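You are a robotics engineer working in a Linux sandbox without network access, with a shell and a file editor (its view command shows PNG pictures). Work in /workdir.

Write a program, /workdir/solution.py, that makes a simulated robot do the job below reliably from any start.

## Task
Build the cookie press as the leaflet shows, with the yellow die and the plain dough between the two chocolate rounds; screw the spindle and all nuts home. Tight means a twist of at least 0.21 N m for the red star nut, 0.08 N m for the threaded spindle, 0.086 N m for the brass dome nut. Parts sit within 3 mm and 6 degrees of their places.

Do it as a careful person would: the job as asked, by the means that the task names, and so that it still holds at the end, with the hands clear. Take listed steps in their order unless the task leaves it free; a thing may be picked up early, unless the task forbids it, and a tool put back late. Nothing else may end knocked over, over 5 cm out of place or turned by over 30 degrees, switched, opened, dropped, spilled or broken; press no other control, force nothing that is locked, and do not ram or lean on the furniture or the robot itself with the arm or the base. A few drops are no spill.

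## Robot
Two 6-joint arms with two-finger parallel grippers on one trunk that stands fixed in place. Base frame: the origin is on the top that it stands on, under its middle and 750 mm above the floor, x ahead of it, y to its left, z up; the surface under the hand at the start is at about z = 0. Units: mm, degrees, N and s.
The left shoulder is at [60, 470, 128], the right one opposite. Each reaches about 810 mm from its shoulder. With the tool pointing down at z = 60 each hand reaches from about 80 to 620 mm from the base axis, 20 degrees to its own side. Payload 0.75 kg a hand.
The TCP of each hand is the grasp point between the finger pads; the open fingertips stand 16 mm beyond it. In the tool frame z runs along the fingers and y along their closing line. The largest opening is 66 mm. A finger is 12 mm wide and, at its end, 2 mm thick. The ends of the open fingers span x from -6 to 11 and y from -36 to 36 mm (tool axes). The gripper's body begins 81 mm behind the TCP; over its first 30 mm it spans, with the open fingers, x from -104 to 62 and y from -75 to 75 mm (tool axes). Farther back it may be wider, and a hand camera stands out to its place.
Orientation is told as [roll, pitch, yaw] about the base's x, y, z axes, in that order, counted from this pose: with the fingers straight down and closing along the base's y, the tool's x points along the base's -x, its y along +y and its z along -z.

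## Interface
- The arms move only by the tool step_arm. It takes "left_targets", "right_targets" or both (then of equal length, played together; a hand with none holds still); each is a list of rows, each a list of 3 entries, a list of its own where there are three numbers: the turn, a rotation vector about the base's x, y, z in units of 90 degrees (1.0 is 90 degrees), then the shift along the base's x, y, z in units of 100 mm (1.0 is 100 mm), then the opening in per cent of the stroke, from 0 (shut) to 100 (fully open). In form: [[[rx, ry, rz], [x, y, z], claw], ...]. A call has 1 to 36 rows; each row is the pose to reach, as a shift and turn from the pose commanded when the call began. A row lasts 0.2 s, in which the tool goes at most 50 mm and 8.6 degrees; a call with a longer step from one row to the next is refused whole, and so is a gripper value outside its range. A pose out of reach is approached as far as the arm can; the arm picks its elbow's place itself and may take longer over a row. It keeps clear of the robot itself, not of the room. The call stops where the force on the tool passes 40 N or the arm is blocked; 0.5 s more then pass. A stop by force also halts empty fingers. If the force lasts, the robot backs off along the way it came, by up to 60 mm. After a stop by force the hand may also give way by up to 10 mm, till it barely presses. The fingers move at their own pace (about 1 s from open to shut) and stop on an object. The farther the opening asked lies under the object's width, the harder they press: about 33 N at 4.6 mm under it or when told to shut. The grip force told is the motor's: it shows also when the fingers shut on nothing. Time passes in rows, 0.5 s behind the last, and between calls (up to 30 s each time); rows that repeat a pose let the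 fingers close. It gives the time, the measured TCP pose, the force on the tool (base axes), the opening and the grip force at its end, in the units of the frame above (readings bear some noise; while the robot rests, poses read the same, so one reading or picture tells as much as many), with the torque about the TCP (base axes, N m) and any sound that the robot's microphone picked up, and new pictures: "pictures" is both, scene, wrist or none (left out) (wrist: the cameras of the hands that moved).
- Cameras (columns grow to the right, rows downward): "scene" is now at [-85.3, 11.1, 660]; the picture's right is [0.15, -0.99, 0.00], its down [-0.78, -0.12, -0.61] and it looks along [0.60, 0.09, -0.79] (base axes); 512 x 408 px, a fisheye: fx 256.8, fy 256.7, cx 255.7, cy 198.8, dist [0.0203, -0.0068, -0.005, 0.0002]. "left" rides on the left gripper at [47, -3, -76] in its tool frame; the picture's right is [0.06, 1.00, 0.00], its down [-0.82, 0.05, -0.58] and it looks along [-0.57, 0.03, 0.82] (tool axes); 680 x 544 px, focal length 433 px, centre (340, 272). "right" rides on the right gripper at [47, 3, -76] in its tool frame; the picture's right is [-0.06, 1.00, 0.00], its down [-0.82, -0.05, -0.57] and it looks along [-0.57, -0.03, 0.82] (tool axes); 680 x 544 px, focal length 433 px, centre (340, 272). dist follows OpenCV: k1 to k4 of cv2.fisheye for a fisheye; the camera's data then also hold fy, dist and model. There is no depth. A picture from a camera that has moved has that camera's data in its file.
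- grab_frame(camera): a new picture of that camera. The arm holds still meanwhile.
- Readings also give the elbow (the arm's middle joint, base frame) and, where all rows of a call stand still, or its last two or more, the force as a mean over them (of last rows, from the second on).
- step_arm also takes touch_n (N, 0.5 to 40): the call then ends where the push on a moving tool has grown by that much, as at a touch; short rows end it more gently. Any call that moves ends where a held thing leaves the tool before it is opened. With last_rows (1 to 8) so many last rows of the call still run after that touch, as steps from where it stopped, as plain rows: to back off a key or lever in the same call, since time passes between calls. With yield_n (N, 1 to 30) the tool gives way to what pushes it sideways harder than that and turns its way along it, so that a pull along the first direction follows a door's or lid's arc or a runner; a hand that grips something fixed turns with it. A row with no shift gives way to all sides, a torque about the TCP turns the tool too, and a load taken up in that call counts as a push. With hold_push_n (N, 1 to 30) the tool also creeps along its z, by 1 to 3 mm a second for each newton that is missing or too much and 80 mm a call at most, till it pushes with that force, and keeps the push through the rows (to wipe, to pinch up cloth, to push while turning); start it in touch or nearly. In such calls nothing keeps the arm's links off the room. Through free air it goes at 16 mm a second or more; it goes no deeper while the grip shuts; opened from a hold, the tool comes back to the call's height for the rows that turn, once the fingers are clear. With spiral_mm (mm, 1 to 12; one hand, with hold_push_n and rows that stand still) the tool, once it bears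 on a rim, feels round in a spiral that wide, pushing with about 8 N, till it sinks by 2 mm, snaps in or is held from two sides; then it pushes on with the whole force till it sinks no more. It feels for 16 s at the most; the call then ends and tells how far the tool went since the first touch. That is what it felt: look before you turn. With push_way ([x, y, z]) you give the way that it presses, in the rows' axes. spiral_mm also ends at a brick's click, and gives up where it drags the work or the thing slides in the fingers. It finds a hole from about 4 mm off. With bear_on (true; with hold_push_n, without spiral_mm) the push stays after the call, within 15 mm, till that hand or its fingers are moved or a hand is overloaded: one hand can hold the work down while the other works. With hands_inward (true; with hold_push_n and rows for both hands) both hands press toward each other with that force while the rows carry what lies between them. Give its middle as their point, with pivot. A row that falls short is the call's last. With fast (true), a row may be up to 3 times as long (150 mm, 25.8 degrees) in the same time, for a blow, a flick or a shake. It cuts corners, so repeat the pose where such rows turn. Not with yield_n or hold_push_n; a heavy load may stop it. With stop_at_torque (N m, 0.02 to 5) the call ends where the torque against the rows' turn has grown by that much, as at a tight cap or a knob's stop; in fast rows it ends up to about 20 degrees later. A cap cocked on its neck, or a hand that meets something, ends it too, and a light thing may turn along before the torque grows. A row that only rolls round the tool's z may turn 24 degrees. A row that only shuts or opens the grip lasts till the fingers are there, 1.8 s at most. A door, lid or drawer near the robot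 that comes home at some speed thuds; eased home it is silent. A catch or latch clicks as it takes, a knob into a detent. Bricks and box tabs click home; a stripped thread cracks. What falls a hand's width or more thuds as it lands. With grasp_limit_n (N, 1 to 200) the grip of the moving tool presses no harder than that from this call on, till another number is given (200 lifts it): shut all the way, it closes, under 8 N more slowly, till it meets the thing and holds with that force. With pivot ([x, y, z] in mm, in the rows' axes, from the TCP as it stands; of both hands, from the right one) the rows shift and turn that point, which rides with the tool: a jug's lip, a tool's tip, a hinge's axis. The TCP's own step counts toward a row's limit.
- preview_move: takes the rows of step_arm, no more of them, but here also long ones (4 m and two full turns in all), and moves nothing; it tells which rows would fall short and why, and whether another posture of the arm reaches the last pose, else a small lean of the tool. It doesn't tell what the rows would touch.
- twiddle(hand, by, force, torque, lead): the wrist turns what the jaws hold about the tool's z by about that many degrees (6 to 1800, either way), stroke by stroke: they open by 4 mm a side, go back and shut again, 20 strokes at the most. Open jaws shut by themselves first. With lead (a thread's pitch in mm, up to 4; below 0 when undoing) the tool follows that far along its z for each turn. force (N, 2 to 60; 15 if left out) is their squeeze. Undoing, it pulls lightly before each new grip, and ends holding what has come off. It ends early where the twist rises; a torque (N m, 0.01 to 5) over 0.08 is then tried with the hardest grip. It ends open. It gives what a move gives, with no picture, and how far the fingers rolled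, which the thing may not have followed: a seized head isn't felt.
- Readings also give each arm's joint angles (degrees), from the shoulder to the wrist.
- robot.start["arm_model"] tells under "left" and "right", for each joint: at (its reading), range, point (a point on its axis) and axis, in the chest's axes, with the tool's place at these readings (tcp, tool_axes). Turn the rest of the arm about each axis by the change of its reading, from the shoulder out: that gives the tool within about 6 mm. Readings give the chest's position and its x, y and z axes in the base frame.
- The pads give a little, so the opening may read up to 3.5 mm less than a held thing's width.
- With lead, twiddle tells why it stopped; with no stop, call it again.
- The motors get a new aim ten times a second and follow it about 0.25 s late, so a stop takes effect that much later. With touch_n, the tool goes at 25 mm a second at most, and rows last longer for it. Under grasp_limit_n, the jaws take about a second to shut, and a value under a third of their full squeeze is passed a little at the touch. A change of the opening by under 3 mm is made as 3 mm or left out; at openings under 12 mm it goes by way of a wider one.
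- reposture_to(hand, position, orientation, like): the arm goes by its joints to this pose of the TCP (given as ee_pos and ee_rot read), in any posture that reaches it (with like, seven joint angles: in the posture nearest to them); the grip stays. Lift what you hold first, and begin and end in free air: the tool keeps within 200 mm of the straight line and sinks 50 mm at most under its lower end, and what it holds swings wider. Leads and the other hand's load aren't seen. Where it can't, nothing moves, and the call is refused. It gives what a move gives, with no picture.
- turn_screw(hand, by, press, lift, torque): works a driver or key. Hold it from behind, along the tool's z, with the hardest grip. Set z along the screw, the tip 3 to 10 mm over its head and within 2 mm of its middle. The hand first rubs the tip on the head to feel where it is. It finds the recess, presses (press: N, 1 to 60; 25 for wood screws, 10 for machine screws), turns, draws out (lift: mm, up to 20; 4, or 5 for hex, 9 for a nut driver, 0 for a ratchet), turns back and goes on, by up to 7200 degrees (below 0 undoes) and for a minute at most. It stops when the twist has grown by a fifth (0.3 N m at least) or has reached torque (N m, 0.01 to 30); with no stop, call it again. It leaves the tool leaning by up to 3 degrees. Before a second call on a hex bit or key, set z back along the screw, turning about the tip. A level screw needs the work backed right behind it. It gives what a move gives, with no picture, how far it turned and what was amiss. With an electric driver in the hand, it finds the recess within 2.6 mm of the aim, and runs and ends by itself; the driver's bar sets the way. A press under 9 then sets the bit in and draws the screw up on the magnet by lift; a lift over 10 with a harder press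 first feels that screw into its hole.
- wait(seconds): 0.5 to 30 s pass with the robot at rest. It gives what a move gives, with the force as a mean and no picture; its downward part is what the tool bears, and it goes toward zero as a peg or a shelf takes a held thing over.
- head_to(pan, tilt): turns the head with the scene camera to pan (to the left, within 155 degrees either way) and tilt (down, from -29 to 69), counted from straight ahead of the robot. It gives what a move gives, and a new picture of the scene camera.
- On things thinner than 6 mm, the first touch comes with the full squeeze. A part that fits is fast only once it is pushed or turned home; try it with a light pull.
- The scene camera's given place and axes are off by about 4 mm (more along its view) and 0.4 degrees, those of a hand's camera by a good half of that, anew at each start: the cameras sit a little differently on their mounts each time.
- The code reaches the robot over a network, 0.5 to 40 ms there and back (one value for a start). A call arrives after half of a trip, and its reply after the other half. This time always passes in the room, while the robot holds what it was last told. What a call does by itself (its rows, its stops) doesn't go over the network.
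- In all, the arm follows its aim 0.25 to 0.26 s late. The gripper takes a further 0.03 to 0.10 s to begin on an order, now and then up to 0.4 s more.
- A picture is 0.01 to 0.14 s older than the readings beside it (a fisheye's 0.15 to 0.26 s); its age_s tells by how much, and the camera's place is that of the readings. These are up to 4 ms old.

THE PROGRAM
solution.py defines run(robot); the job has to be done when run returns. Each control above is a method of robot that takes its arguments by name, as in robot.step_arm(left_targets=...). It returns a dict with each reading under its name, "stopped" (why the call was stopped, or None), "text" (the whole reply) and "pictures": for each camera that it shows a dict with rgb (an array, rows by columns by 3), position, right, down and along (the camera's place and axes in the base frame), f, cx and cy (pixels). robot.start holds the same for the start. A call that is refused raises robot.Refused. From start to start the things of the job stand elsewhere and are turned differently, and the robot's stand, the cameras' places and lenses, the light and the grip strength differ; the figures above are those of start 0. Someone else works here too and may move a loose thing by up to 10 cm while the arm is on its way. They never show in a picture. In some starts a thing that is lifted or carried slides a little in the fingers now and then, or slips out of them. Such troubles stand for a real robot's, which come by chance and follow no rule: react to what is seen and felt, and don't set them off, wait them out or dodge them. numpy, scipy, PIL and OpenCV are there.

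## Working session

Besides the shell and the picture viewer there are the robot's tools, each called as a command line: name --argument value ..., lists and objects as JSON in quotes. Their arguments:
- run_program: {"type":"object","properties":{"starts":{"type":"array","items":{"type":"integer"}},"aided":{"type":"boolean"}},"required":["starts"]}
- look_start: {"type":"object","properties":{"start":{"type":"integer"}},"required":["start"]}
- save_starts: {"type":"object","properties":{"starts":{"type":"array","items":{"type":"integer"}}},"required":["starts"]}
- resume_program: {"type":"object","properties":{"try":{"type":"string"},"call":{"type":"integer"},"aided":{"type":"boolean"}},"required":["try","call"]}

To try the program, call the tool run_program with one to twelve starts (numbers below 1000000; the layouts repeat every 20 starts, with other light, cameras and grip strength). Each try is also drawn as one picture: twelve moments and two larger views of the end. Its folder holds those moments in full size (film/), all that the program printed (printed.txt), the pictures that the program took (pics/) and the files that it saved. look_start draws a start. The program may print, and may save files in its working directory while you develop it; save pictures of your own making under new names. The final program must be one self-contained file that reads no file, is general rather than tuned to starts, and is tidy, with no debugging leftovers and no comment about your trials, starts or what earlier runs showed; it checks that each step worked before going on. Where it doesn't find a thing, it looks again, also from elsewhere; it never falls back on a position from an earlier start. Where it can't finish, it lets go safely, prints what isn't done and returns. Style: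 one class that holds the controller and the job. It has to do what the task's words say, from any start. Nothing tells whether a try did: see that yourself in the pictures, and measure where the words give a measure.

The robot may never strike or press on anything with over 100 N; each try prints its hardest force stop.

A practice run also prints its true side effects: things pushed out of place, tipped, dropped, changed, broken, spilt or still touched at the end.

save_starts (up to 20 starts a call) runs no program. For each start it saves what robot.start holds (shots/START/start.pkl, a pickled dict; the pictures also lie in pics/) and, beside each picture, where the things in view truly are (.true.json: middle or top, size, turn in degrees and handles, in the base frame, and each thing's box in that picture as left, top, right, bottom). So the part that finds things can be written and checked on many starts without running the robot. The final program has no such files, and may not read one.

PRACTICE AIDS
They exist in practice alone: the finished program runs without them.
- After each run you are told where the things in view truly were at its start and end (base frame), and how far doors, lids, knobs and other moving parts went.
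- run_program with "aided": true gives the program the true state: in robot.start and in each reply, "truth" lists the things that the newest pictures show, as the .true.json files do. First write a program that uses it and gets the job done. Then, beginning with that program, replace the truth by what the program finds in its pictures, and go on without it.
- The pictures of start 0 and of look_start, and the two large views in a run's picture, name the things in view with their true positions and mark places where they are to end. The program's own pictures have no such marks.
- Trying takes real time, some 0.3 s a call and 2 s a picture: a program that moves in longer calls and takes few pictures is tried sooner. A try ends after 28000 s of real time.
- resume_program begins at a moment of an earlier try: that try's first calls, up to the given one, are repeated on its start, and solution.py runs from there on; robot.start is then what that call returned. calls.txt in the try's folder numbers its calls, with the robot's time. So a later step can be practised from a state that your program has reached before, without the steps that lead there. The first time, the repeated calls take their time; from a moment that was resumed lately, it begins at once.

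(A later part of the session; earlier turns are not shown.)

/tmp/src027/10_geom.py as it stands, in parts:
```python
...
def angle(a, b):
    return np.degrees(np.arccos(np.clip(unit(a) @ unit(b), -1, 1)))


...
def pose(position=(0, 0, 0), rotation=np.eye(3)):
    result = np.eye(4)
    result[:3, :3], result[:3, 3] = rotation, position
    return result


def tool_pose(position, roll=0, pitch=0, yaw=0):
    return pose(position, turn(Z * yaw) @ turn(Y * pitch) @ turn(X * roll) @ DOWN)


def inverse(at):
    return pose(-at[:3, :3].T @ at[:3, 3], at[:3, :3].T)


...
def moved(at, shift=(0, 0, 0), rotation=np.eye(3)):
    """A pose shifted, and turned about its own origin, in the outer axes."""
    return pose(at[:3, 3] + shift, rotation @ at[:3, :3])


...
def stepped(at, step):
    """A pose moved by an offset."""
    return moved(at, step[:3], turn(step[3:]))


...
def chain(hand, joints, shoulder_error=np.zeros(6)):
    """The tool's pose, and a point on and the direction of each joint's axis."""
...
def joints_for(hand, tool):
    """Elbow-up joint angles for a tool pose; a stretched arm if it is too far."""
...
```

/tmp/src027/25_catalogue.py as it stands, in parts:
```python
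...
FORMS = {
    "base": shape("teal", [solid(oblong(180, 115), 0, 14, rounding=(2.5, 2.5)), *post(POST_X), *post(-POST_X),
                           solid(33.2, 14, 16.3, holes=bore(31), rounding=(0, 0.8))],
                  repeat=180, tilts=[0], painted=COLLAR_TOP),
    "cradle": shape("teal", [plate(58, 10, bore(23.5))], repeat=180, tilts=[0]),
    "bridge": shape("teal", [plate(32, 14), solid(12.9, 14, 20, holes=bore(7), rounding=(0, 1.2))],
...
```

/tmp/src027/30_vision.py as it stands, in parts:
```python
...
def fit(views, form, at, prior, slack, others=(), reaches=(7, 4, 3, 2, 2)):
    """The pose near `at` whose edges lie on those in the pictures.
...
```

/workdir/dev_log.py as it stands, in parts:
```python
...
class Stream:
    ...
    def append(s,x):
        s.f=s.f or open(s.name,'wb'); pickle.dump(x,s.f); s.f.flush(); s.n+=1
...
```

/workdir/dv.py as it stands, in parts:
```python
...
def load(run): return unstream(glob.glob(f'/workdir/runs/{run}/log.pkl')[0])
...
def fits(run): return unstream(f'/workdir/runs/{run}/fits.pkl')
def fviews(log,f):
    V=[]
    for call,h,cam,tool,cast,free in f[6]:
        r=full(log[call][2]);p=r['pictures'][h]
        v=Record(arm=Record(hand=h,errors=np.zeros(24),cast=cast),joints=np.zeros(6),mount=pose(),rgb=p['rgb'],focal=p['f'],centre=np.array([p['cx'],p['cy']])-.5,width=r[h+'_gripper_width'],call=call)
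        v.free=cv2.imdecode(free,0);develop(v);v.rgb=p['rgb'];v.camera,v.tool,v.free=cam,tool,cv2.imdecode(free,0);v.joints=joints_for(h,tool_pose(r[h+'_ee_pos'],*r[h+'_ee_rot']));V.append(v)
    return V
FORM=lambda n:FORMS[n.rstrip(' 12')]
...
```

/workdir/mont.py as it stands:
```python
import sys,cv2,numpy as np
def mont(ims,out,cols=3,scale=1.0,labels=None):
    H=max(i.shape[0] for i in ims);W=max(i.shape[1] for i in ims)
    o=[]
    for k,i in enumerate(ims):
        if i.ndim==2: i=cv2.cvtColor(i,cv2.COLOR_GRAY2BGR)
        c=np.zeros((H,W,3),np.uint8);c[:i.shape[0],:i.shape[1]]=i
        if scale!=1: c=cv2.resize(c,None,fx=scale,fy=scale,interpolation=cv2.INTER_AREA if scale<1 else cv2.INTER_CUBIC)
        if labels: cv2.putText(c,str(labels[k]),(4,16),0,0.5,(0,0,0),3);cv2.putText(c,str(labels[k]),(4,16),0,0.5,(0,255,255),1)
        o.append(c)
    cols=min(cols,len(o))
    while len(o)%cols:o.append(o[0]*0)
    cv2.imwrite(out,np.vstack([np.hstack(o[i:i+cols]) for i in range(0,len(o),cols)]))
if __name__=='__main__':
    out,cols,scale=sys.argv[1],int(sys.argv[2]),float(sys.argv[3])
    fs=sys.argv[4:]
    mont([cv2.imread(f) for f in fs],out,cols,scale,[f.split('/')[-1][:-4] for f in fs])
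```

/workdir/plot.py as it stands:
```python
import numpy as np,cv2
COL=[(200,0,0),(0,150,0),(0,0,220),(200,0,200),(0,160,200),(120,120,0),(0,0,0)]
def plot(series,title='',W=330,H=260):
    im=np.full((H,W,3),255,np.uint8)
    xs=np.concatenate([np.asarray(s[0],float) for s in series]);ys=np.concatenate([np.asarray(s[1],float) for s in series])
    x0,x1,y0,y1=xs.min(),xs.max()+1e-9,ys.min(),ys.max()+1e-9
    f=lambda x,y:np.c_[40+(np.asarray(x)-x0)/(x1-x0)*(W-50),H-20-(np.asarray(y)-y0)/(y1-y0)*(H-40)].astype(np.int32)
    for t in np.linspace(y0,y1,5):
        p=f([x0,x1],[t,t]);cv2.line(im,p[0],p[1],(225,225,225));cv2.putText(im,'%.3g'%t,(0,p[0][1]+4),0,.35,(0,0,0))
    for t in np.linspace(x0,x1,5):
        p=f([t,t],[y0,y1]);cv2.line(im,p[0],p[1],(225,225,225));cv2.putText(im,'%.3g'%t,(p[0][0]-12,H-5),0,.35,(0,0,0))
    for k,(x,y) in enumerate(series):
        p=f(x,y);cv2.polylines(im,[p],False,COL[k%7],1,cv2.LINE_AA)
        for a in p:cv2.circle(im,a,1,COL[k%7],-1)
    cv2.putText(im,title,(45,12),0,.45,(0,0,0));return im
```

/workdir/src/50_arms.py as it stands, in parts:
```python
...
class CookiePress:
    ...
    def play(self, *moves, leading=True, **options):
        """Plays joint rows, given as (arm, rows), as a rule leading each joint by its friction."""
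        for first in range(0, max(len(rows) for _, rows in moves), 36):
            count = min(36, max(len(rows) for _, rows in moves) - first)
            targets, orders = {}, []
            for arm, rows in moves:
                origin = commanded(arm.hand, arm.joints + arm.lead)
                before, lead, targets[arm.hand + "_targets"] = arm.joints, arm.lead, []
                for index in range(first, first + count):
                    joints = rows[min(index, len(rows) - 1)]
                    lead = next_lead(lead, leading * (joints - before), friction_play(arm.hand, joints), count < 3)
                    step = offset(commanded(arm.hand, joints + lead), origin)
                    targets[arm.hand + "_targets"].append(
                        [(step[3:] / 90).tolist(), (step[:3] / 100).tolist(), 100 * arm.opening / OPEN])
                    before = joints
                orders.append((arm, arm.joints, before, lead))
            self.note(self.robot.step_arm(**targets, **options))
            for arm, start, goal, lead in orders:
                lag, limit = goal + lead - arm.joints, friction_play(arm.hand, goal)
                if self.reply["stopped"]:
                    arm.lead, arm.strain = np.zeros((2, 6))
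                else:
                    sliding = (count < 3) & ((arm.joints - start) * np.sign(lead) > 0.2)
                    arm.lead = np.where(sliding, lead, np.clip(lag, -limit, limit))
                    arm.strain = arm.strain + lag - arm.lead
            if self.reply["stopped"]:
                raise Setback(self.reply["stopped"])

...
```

```bash
cd /workdir; cat > exp/cen.py <<'E'
from dv import *
R={'cup':[],'barrel':[]}
for run in sorted(glob.glob('runs/%s_*'%sys.argv[1])):
    run=run[5:];log=load(run);F=fits(run)
    for n,key in(('cup','cup'),('barrel','barrel')):
        G=[f for f in F if f[1]==n and len(f[6])==2 and f[3][2,3]>45 and log[f[6][0][0]][2][f[6][0][1]+'_gripper_width']>50]
        if not G: continue
        f=G[-1];V=fviews(log,f);O=lambda x:[(FORM(k),a) for k,a in f[5].items() if k!=x]
        b=fit(V,FORMS['base'],f[5]['base'],f[5]['base'],[1.5,1.5,1,.5,.5,1],O('base'))
        p=moved(b@pose(Z*(52 if n=='cup' else 74)),0*Z);p[:2,3]=f[3][:2,3]
        a=fit(V,FORM(n),p,p,[1.5,1.5,.3,.1,.1,1],O(n))
        T=log[f[0]][2].get('truth') or []
        T={k:np.array(x['centre'][:2]) for c in (f[0]-2,f[0]) for x in log[c][2].get('truth') or [] for k in ('base',key) if k in x['name']}
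        d=b[:2,:2]@(inverse(b)@a)[:2,3]
        if len(T)==2: R[n].append(np.r_[d,T[key]-T['base']])
        else: print(run,n,d)
for n,v in R.items():
    if v: v=np.array(v);print(n,*[x.round(1) for x in v]);print('  seen rms',v[:,:2].std(0),v[:,:2].mean(0),'true',v[:,2:].std(0),v[:,2:].mean(0),'resid',(v[:,:2]-v[:,2:]).mean(0),(v[:,:2]-v[:,2:]).std(0),'(rounding .41)')
E
./py exp/cen.py '02[567]'
```

```text
cup [1.8 0.8 1.  1. ] [0.3 2.2 0.  2. ] [ 0.4 -1.   1.  -1. ] [ 1.7 -1.5  1.  -1. ] [0.6 0.2 0.  0. ] [0.4 1.5 0.  2. ] [-0.   0.7  0.   0. ] [-0.3  1.  -1.   1. ] [ 0.2 -1.9  0.  -2. ] [-0.2 -0.8  0.  -1. ] [1.1 2.1 1.  2. ] [ 1.9 -2.1  1.  -2. ] [-0.5  1.3  0.   1. ] [0. 0. 0. 0.] [0.6 1.4 0.  2. ] [-0.4  2.   0.   2. ]
  seen rms [0.74 1.4 ] [0.48 0.38] true [0.56 1.41] [0.25 0.38] resid [0.23 0.01] [0.47 0.31] (rounding .41)
barrel [1.1 1.3 1.  1. ] [1.  1.5 1.  1. ] [ 1.2 -1.2  1.  -2. ] [ 1.1 -0.6  1.  -1. ] [-0.7  2.   0.   1. ] [0.2 1.2 0.  1. ] [0.9 1.8 0.  2. ] [-0.3  1.5 -1.   1. ] [ 0.4 -1.9  1.  -2. ] [-0.6  0.5 -1.   0. ] [0.6 2.7 2.  2. ] [ 2.1 -0.3  2.  -1. ] [-1.1  1.1 -1.   1. ] [1.  0.6 1.  0. ] [0.2 2.1 0.  2. ] [1.  2.1 0.  2. ]
  seen rms [0.82 1.26] [0.5 0.9] true [0.93 1.32] [0.44 0.5 ] resid [0.06 0.4 ] [0.58 0.32] (rounding .41)
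```

```bash
cd /workdir && f(){ ./lv $1 | awk -F'[][ ]' -v a=$2 -v b=$3 '$2>=a && $2<=b' | grep -v "settle\|option\|travel\|feel\|review\|stir" | cut -c1-110; echo; }; f 027_start25 203 400; f 027_start25 512 535;  f 027_start34 195 297
```

```text
[204 398s] lowered cradle [0.01 1.36 0.31 -0.24 0.08 0.02]
[209 407s] fit cradle 0.9 [0.23 0.05 1.03 0.47 0.21 0.28] [170.04 57.48 52.26]
[209 407s] within cradle [0.23 0.06 1.03] 0.5
[209 407s] STATE 2 call 209
[209 407s] within yellow die [-77.68 -144.18 -13.26] 0.0
[215 419s] fit yellow die 0.09 [-0.11 0.56 -0.26 0.21 0.13 0.] [264.19 -158.59 9.6]
[218 427s] fit yellow die 0.08 [-0.57 0.74 0.06 0.04 -0.06 -0.] [263.73 -158.4 9.92]
[220 434s] fit yellow die 0.07 [-0.62 1.02 0.77 -0.04 0.02 0.] [263.68 -158.12 10.63]
[224 442s] search yellow die 0.88 (array([273.55,-182.65, 13.52]),np.float64(0))
[228 451s] fit red die 0.02 [0.28 0.02 0.29 -0.11 0.06 -0.] [264.43 -87.25 10.2]
[230 458s] fit red die 0.01 [0.72 0.13 0.07 -0.03 0.06 -0.] [264.87 -87.14 9.98]
[232 462s] fit red die 0.05 [-0.51 0.3 2.32 -0.61 0.15 -0.05] [263.64 -86.97 12.23]
[236 468s] search red die 0.88 (array([267.94,-111.08, 13.83]),np.float64(0))
[240 476s] fit blue die 0.09 [-0.59 0.84 -0.59 -0.02 0.06 -0.] [263.91 -230.28 9.86]
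[242 480s] fit blue die 0.11 [-1.81 -0.11 -1.29 0.05 -0.71 -0.] [262.68 -231.23 9.16]
[244 484s] fit blue die 0.1 [-1.98 -0.17 -1.18 -0.04 -0.59 -0.01] [262.52 -231.29 9.28]
[248 493s] search blue die 0.88 (array([279.25,-254.77, 13.59]),np.float64(0))
[252 501s] fit chocolate dough 2 0.05 [0.04 -0.24 -0.2 -0.01 0.03 0.] [351.79 -219.18 9.65]
[254 505s] fit chocolate dough 2 0.63 [8.78 -11.36 3.32 6.88 3.55 -19.89] [360.53 -230.3 13.16]
[258 513s] fit plain dough 0.37 [1.62 -5.48 11.37 4.06 0.17 -15.94] [358.83 -155.42 21.19]
[260 518s] fit plain dough 0.36 [2.75 -2.63 -15.79 9.23 4.66 -3.21] [359.96 -152.57 -5.97]
[262 521s] fit plain dough 0.29 [2.25 -4.98 -2.62 14.12 -0.84 45.14] [359.46 -154.93 7.2]
[266 530s] search plain dough 0.83 (array([365.15,-165.94, 20.56]),np.float64(0))
[270 537s] fit dome nut 0.18 [-4.25 1.16 7.34 2.62 -9.58 17.34] [400.43 -159.64 17.79]
[272 542s] fit dome nut 0.05 [-0.72 0.71 -0.13 -0.47 -0.12 -0.02] [403.96 -160.09 10.32]
[274 546s] fit dome nut 0.4 [4.98 -0. -9.03 10.08 -0.96 24.3] [409.66 -160.8 1.41]
[278 553s] search dome nut 0.79 (array([413.45,-173.77, 20.61]),np.float64(0))
[278 553s] within yellow die [-68.43 -167.69 -14.11] 0.0
[280 558s] fit yellow die 0.77 [-0.44 -0.03 -0.18 -0. 0. 0.] [273.11 -182.68 8.84]
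[288 566s] gripped yellow die 43.1 23.7
[291 570s] fit yellow die 0.63 [0.67 -0.59 -0.27 -0.53 0.17 -0.01] [342.48 -17.64 60.17]
[293 573s] fit yellow die 0.64 [-0.04 -0.16 -0.04 -0.45 0.04 0.] [300.99 7.87 55.48]
[295 576s] fit yellow die 0.63 [-0.17 0.61 0.07 -0.05 -0.02 0.] [351.83 -16.08 79.6]
[295 576s] fit cup 0.34 [6.81 -9.55 -0.37 -0.09 -0.15 -0.88] [348.79 -24.51 9.77]
[295 576s] SETBACK yellow die the cup is no longer there
[297 581s] fit yellow die 0.65 [0.3 -0.28 -0.07 -0.2 0.15 -0.01] [336.59 73.14 20.53]
[307 596s] fit cup 0.38 [-2.59 -4.06 -9.81 10.07 -4.8 -5.3] [339.38 -19.02 0.33]
[309 601s] fit cup 0.64 [-6.24 -8.32 -6.44 12.1 -0.08 11.52] [335.74 -23.29 3.7]
[313 608s] fit yellow die 0.88 [0.28 0.45 -1.27 0.05 0.23 -0.19] [334.11 74.19 -1.33]
[313 608s] within yellow die [17.35 100.63 -14.6] 0.0
[313 608s] within yellow die [17.35 100.63 -14.6] 0.0
[319 618s] fit barrel 0.77 [-1.86 -11.75 -0.64 0.02 0.19 17.33] [417.88 -26.35 9.18]
[319 618s] within yellow die [17.35 100.63 -14.6] 0.0
[322 628s] fit yellow die 0.78 [1.4 0.1 -0.1 0.01 0. -0.] [335.51 74. -1.07]
[331 638s] gripped yellow die 43.5 24.0
[334 643s] fit yellow die 0.65 [0.9 0.49 -0. 0.67 0.23 -0.01] [340.26 -25.31 52.03]
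[336 646s] fit yellow die 0.63 [0.06 -0.15 0.38 0.2 -0.07 -0.05] [369.57 5.46 104.73]
[338 650s] fit yellow die 0.63 [-0.18 0.08 0.06 0.21 -0.15 -0.07] [296.53 -43.32 70.2]
[338 650s] fit cup 0.61 [5.85 -7.33 0.11 0.03 0.03 -10.39] [343.03 -35.49 0.73]
[338 650s] replanned True
[356 675s] entered yellow die -3.2 [0.34 -3.23 20.16 -0.48 0.17 -0.27]
[359 677s] fit yellow die 0.64 [-2.25 1.63 2.8 -4.4 -1.57 1.44] [341.06 -35.62 44.59]
[361 680s] fit yellow die 0.71 [1.55 -1.43 -3.3 -9.26 -9.64 -1.85] [362.88 8.13 68.72]
[363 682s] fit yellow die 0.69 [-0.2 -0.01 -0.18 0.29 0.29 -0.01] [309.95 -63.46 67.7]
[363 682s] fit cup 0.62 [2.66 -5.26 0.08 0.18 -0.02 3.] [345.69 -40.75 0.81]
[363 682s] replanned False
[363 682s] SETBACK yellow die the yellow die has slid in the fingers
[365 688s] fit yellow die 0.75 [0.09 0.1 0.29 -0.68 -0.33 -0.01] [334.84 74.3 19.66]
[377 703s] fit cup 0.91 [-3.33 2.37 7.53 0.21 -1.18 -38.63] [342.36 -38.39 8.34]
[381 712s] fit yellow die 0.88 [0.18 -0.7 -0.64 -0.04 -0. -0.01] [335.61 73.68 -0.47]
[381 712s] within yellow die [-67.99 87.72 -23.6] 0.0
[381 712s] within yellow die [-67.99 87.72 -23.6] 0.0
[383 716s] within yellow die [-67.99 87.72 -23.6] 0.0
[386 729s] fit yellow die 0.77 [-1.2 0.3 -0.36 -0.01 0. 0.] [334.42 73.98 -0.71]
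[392 736s] gripped yellow die 43.2 24.6
[395 741s] fit yellow die 0.57 [1.19 0.55 0.48 0.3 -0.6 0.07] [342.81 -38.79 63.36]
[397 744s] fit yellow die 0.63 [0.5 0.22 -0.2 -0.96 1.13 -0.05] [311.64 -6.8 79.82]
[399 747s] fit yellow die 0.64 [0.4 0.27 0.18 0.07 0.06 -0.03] [374.11 -65.14 80.08]
[399 747s] fit cup 0.83 [-1.08 0.01 -0.45 0.01 -0.03 -0.] [340.88 -37.11 9.78]

[515 937s] entered chocolate dough 1 6.5 [0.71 1.05 73.49 -0.13 -0.05 0.]
[515 937s] lowered chocolate dough 1 [0.71 1.05 -0.51 -0.13 -0.05 -0.]
[520 944s] fit chocolate dough 1 0.57 [2.44 -5.13 2.83 -2.44 -6.13 -25.03] [173.56 50.94 77.18]
[520 944s] within chocolate dough 1 [-3.03 -4.69 3.01] 7.4
[520 944s] SETBACK chocolate dough 1 the chocolate dough 1 is not on its seat
[524 950s] fit base 0.79 [-0.35 0.27 -0.57 0.35 0.16 0.21] [169.5 57.77 -1.35]
[528 957s] fit chocolate dough 1 0.68 [-3.32 3.6 -2.91 2.21 0.41 -12.44] [170.24 54.54 74.27]
[528 957s] within chocolate dough 1 [-1.4 0.1 -0.42] 6.4
[528 957s] within chocolate dough 1 [-1.4 0.1 -0.42] 6.4
[528 957s] SETBACK chocolate dough 1 the chocolate dough 1 is stuck out of reach
[532 968s] fit base 0.79 [-0.12 0.86 -0.86 0.43 0.14 0.05] [169.56 57.92 -1.25]

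[196 396s] entered yellow die 4.3 [-0.14 0.17 12.67 0.37 -0.21 0.06]
[196 396s] lowered yellow die [-0.14 0.17 -0.33 0.37 -0.21 0.]
[201 405s] fit yellow die 0.81 [0.27 -0.1 -1.48 -1.24 -0.1 -0.] [332.45 -168.01 21.65]
[201 405s] within yellow die [0.27 -0.1 -1.48] 1.2
[201 405s] STATE 3 call 201
[207 415s] fit spindle 0.22 [-3.36 -6.5 -3.21 -8.48 9.43 5.01] [428.75 -197.38 6.81]
[209 420s] fit spindle 0.16 [-2.2 -4.57 8.76 -0.07 8.98 4.21] [429.91 -195.45 18.77]
[211 425s] fit spindle 0.14 [0.17 -0.27 0.42 -0.3 0.78 -0.05] [432.28 -191.15 10.43]
[215 435s] search spindle 0 False
[217 441s] search spindle 0 False
[221 451s] search spindle 0.29 (array([471.31,-181.33, 53.18]),np.float64(0))
[223 458s] search spindle 0.29 (array([470.45,-206.34, 52.7]),np.float64(0))
[227 470s] search spindle 0.39 (array([457.98,-136.29, 22.42]),np.float64(81))
[227 470s] within cup [-251.05 125.94 -39.81] 0.7
[229 477s] fit cup 0.85 [0.56 -0.12 0.04 0.02 -0.01 -0.] [332.74 -168.02 10.17]
[236 485s] gripped cup 55.3 26.9
[239 496s] fit cup 0.79 [-0.44 -0.08 -0.53 -0.32 0.55 0.01] [155.65 50.53 78.82]
[241 500s] fit cup 0.79 [-0.63 -0.05 -0.27 -0.18 0.37 0.01] [135.29 41.26 101.05]
[243 505s] fit cup 0.8 [-0.07 -0.2 0.18 -0.09 0.3 0.] [164.69 55.9 97.32]
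[243 505s] fit cradle 0.62 [-0.77 -0.47 0.01 -0. -0.03 -0.04] [156.18 50.76 52.01]
[256 525s] entered cup 2.7 [-0.29 5.17 7.27 1.3 -0.1 0.01]
[259 528s] fit cup 0.78 [1.93 -3.88 -0.24 -12.52 -6.2 2.62] [159. 57.4 81.27]
[261 531s] fit cup 0.78 [0.17 0.15 -0.01 0.09 -0.46 0.22] [137.25 35.92 100.31]
[263 535s] fit cup 0.79 [0.06 0.18 -0.25 0.12 -0.41 0.21] [167.41 54.22 101.01]
[263 535s] fit cradle 0.67 [-0.08 0.95 -0.12 -0.02 0.01 -0.51] [156.1 51.71 51.89]
[263 535s] replanned True
[271 550s] entered cup 4.0 [0.21 2.4 5.96 0.88 0.34 -0.07]
[297 592s] SETBACK cup the cup sticks on its way down
```

```bash
cd /workdir && cat > /tmp/a.py <<'E'
from dv import *
import re
for run in sorted(glob.glob('runs/02[67]_*')):
    run=run[5:];log=load(run);L=open(f'runs/{run}/log.txt').read().splitlines()
    i=[k for k,l in enumerate(L) if 'entered cup' in l][0];j=max(k for k in range(i) if 'fit cradle' in L[k]);out=[]
    for l in L[j:i]:
        m=re.match(r'\[(\d+) \d+s\] +(feel|stir) (?:\[(.*?)\] (\S+))?',l)
        if m and m[2]=='stir': out.append('S')
        elif m:
            T={k:x for x in log[int(m[1])][2]['truth'] for k in('cup','cradle') if k in x['name']}
            o=np.array(m[3].split(),float);d=np.subtract(T['cup']['centre'],T['cradle']['centre']) if len(T)==2 else np.zeros(3)
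            if d[2]<23: out.append('%.1f,%.1f(%d,%d,%d)'%(o[0],o[1],*(d-[0,0,10])))
    f=[f for f in fits(run) if f[1]=='cradle' and f[0]<int(L[i][1:].split()[0])][-1]
    print(run[-2:],f[6][0][1],round(angle(f[6][0][3][:3,2],-Z)),*out[:9])
log=load('027_start25');last=None
for c in range(0,215):
    T=[(x['name'][:8],x['centre'][:2],x['yaw']) for x in log[c][2].get('truth') or [] if 'cup' in x['name']]
    if T and T!=last: print(c,T,[(x['centre'][:2],x['yaw']) for x in log[c][2]['truth'] if 'base' in x['name'] or 'dish' in x['name']]);last=T
E
./py /tmp/a.py; ./lv 027_start25 | grep "stroke\|\] base" | cut -c1-140;  ./lv 027_start34 | grep "search \(spindle\|holder\)" | head -2
```

```text
22 right 11 -0.2,0.2(0,-1,11) -0.1,-0.1(1,-1,10) -0.9,-1.2(1,0,8) -0.7,-1.3(1,0,3)
23 right 0 -0.3,1.5(0,-2,11) -0.8,-1.9(0,2,11) S 0.1,-1.2(-1,1,7) 0.2,-1.4(-1,1,6)
24 left 1 0.1,-0.3(-1,0,9) -0.3,1.1(0,-1,6) -0.1,1.2(0,-1,4)
27 right 11 0.1,0.5(0,0,12) 0.3,0.4(0,-1,10) 0.5,0.8(0,-1,7) 0.5,0.5(0,-1,5) 0.4,0.7(0,-1,4)
20 right 10 -0.4,-2.9(0,3,12) S 0.3,-3.7(0,4,10) S S -1.1,0.0(1,1,6) -0.9,-0.1(1,1,5)
25 left 10 0.0,0.0(0,0,12) -0.8,1.7(1,-2,10) -1.1,1.7(1,-1,5)
29 right 10 -0.5,-0.1(0,0,12) -0.5,-0.9(0,1,10) 0.7,1.5(0,0,3)
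34 right 1 -2.2,3.0(2,-3,12) -0.5,-4.0(0,3,11) S -0.9,-4.1(1,3,7) S -0.9,-2.7(0,1,7) S 0.3,-5.2(0,2,8)
35 right 11 0.5,-1.7(-1,2,11) 0.5,-3.0(-1,2,8) S -0.1,-4.2(-1,3,7) S -0.5,-4.6(-1,3,7) S
43 right 9 -0.2,-0.9(1,0,12) -0.3,-0.8(1,0,8) -0.3,-0.9(1,0,8) S
0 [('brass di', [345.0, -17.0], -90.0)] [([395.0, 142.0], -91.0), ([238.0, 9.0], 180.0)]
150 [('brass di', [345.0, -24.0], -88.0)] [([171.0, 64.0], 3.0), ([172.0, 64.0], 89.0)]
151 [('brass di', [343.0, -32.0], -86.0)] [([171.0, 58.0], -1.0), ([172.0, 58.0], 85.0)]
152 [('brass di', [343.0, -34.0], -86.0)] [([169.0, 56.0], -2.0), ([172.0, 57.0], 84.0)]
[38 74s] base [392.02 144.37 -0.65] 89.38115410456416 143.85245479941779
[38 74s] stroke 100 left [-15. 17. 32. -78. 51. 127.] [-214.13 -50.49 0.] [237.93 133.9 -0.66] 158.00399446220436
[73 148s] base [236.41 149.56 -0.62] 161.62686419822472 100.13749917911969
[73 148s] stroke 39 left [-94. -2. 62. 94. 42. -143.] [-78.88 -103.34 0.] [157.66 86.2 -0.61] -161.97391595245932
[101 201s] base [159.69 84.94 -0.84] 17.52959915447749 29.058579517297023
[137 280s] base [159.66 84.73 -0.93] 17.456077919202116 28.856826474267685
[137 280s] stroke 5 left [-45. 34. 1. -45. 90. 135.] [9.13 -49.16 0.] [165.85 55.2 -0.93] -0.37923015465381793
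[160 328s] base [170.82 53.8 -0.57] 0.7337071408563266 3.645312059438764
[38 74s] search holder 0.84 (array([422. ,230.91, 21.86]),np.float64(0))
[38 74s] search spindle 0.27 (array([371.89,150.78, 43.2]),np.float64(0))
```

```bash
cd /workdir && grep -n "def friction_play" -B8 -A32 src/10_geom.py | cut -d- -f2- | cut -c1-150; cat > /tmp/a.py <<'E'
from dv import *
import re
for run,a,b in (('027_start34',244,252),('027_start20',0,0)):
    log=load(run);L=open(f'runs/{run}/log.txt').read().splitlines()
    if not a:
        i=[k for k,l in enumerate(L) if 'entered cup' in l][0];j=max(k for k in range(i) if 'fit cradle' in L[k]);a=int(L[j][1:].split()[0])+1;b=a+9
    h='right';J=lambda r:joints_for(h,tool_pose(r[h+'_ee_pos'],*r[h+'_ee_rot']))
    print(J(log[a][2]))
    for c in range(a+1,b):
        t=log[c][1][h+'_targets'][-1];q=J(log[c-1][2]);T=chain(h,q)[0]
        cmd=joints_for(h,stepped(T,np.r_[np.array(t[1])*100,np.array(t[0])*90]))-q
        print(c,'cmd',cmd[[1,2,4]],'did',(J(log[c][2])-q)[[1,2,4]],[re.sub(' +',' ',l.split(']')[1]) for l in L if l.startswith(f'[{c} ')][:1])
E
./py /tmp/a.py
```

```text
              (0.4, points[3:5].mean(0), 4), (0.75, carry(tool, [-12, 0, -115]), 6))
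    torques = np.zeros(6)
    for mass, middle, count in masses:
        lever = middle - points[:count]
        torques[:count] += 0.00981 * mass * (axes[:count, 1] * lever[:, 0] - axes[:count, 0] * lever[:, 1])
    return torques


161:def friction_play(hand, joints):
    """How far each joint's aim has to lead it before it moves."""
    return [0.24, 0.08, 0.12, 0.08, 0.08, 0.12] + 0.12 * np.abs(weight_torques(hand, joints))


def commanded(hand, joints):
    """The pose to command, friction aside, for the arm to droop to these joint readings."""
    return chain(hand, joints - JOINT_DROOP * weight_torques(hand, joints))[0]


def next_lead(lead, step, play, single):
    """The lead for a step of the joints, be it a single one or a row of a longer move."""
    if not step.any():
        return np.clip(lead, -play, play)
    if single:
        return np.where(np.abs(step) > 0.03, 0.85 * np.sign(step) * play, np.clip(lead, -0.4 * play, 0.4 * play))
    return np.clip(lead + 12 * step, -0.7 * play, 0.7 * play)


def joint_errors(arm, joints):
    """What the joints truly stand beyond their readings: offsets and sag."""
    return arm.errors[:6] + arm.errors[6:12] * weight_torques(arm.hand, joints)


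def true_chain(arm, joints):
    return chain(arm.hand, joints + joint_errors(arm, joints), arm.errors[18:])


def tip_rates(arm, tip):
    """How a point of the tool shifts, and the tool turns, for a degree of each joint."""
    tool, points, axes = true_chain(arm, arm.joints)
    return np.c_[np.radians(np.cross(axes, carry(tool, tip) - points)), axes].T

[ 79.45  37.92 -32.8   -1.32  83.26 -34.1 ]
245 cmd [ 0.02  1.33 -1.33] did [-0.07  1.55 -1.28] [' feel [-2.22 3.05 1.02 0.58 0.06 0.27']
246 cmd [-0.08 -0.24 -0.42] did [ 0.07 -0.28  0.27] [' settle [ 0.01 2.48 0.21 0.62 -0.03 0.07']
247 cmd [-0.01 -0.28 -0.38] did [-0.07  0.06 -0.85] [' settle [ 1.22 -1.01 -0.13 -0.28 -0.21 -0.03']
248 cmd [0.   0.   0.28] did [ 0.07 -0.2   0.41] [' settle [ 0.27 -0.04 -0.55 0.04 0.04 -0.03']
249 cmd [ 0.02  0.65 -0.79] did [-0.05  0.09 -0.4 ] [' feel [-0.15 -1.24 -3.62 -0.31 0.1 -0.12']
250 cmd [ 0.24  0.91 -1.16] did [ 0.05  0.4  -1.17] [' feel [-0.5 -4.03 -7.18 -1.02 0.22 -0.11']
251 cmd [-0.   -0.16  0.14] did [-0.02  0.08 -0.28] [' stir 1.5 [ 0.29 0.72 -0.21']
[ 80.08  33.39 -26.49  -3.52  74.3   27.79]
277 cmd [ 0.27  0.64 -0.71] did [ 0.08  1.01 -0.97] [' feel [-0.8 1.09 -6.11 0.02 -0.1 0.01']
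278 cmd [ 0.4  -0.26 -0.3 ] did [ 0.48 -0.05  0.03] [' feel [-1.09 1.49 -1.92 0.49 0.04 0.07']
279 cmd [-0.47  0.58 -0.66] did [-0.03  0.21 -0.68] [' feel [-0.88 -0.3 -1.3 -0. 0.04 0.01']
280 cmd [ 0.58 -0.28  0.08] did [ 0.04 -0.04 -0.05] [' feel [ 0.4 -0.84 -1.08 -0.1 -0.26 0.07']
281 cmd [ 0.02 -0.04  0.13] did [ 0.01  0.09 -0.15] [' feel [-0.38 -0.86 -0.59 -0.12 -0.12 -0.02']
282 cmd [-0.59  0.02  0.12] did [ 0.   -0.03  0.25] [' settle [-0.06 -0.03 -0.59 0.1 -0.16 -0. ']
283 cmd [ 0.3   0.83 -1.13] did [ 0.08  0.03 -0.78] [' feel [-0.41 -2.91 -9.07 -0.56 -0.04 -0.06']
284 cmd [-0.   -0.16  0.17] did [-0.04  0.28 -0.09] [' stir 1.5 [-1.01 -0.76 -1.2 ']
```

```bash
cd /workdir; ls; wc -l src/*.py
```

```text
ba0.py
ba1.py
build.py
dev_log.py
dv.py
ed.py
exp
fake.py
lg.py
lint.py
lv
mk.py
mont.py
pics
plot.py
py
runs
shots
sm
solution.py
src
start0
v
  205 src/10_geom.py
   91 src/15_body.py
   84 src/20_parts.py
   94 src/25_catalogue.py
  238 src/30_vision.py
  157 src/35_search.py
  118 src/40_calib.py
  266 src/50_arms.py
  159 src/60_look.py
  293 src/70_handle.py
  208 src/80_job.py
    4 src/90_run.py
 1917 total
```

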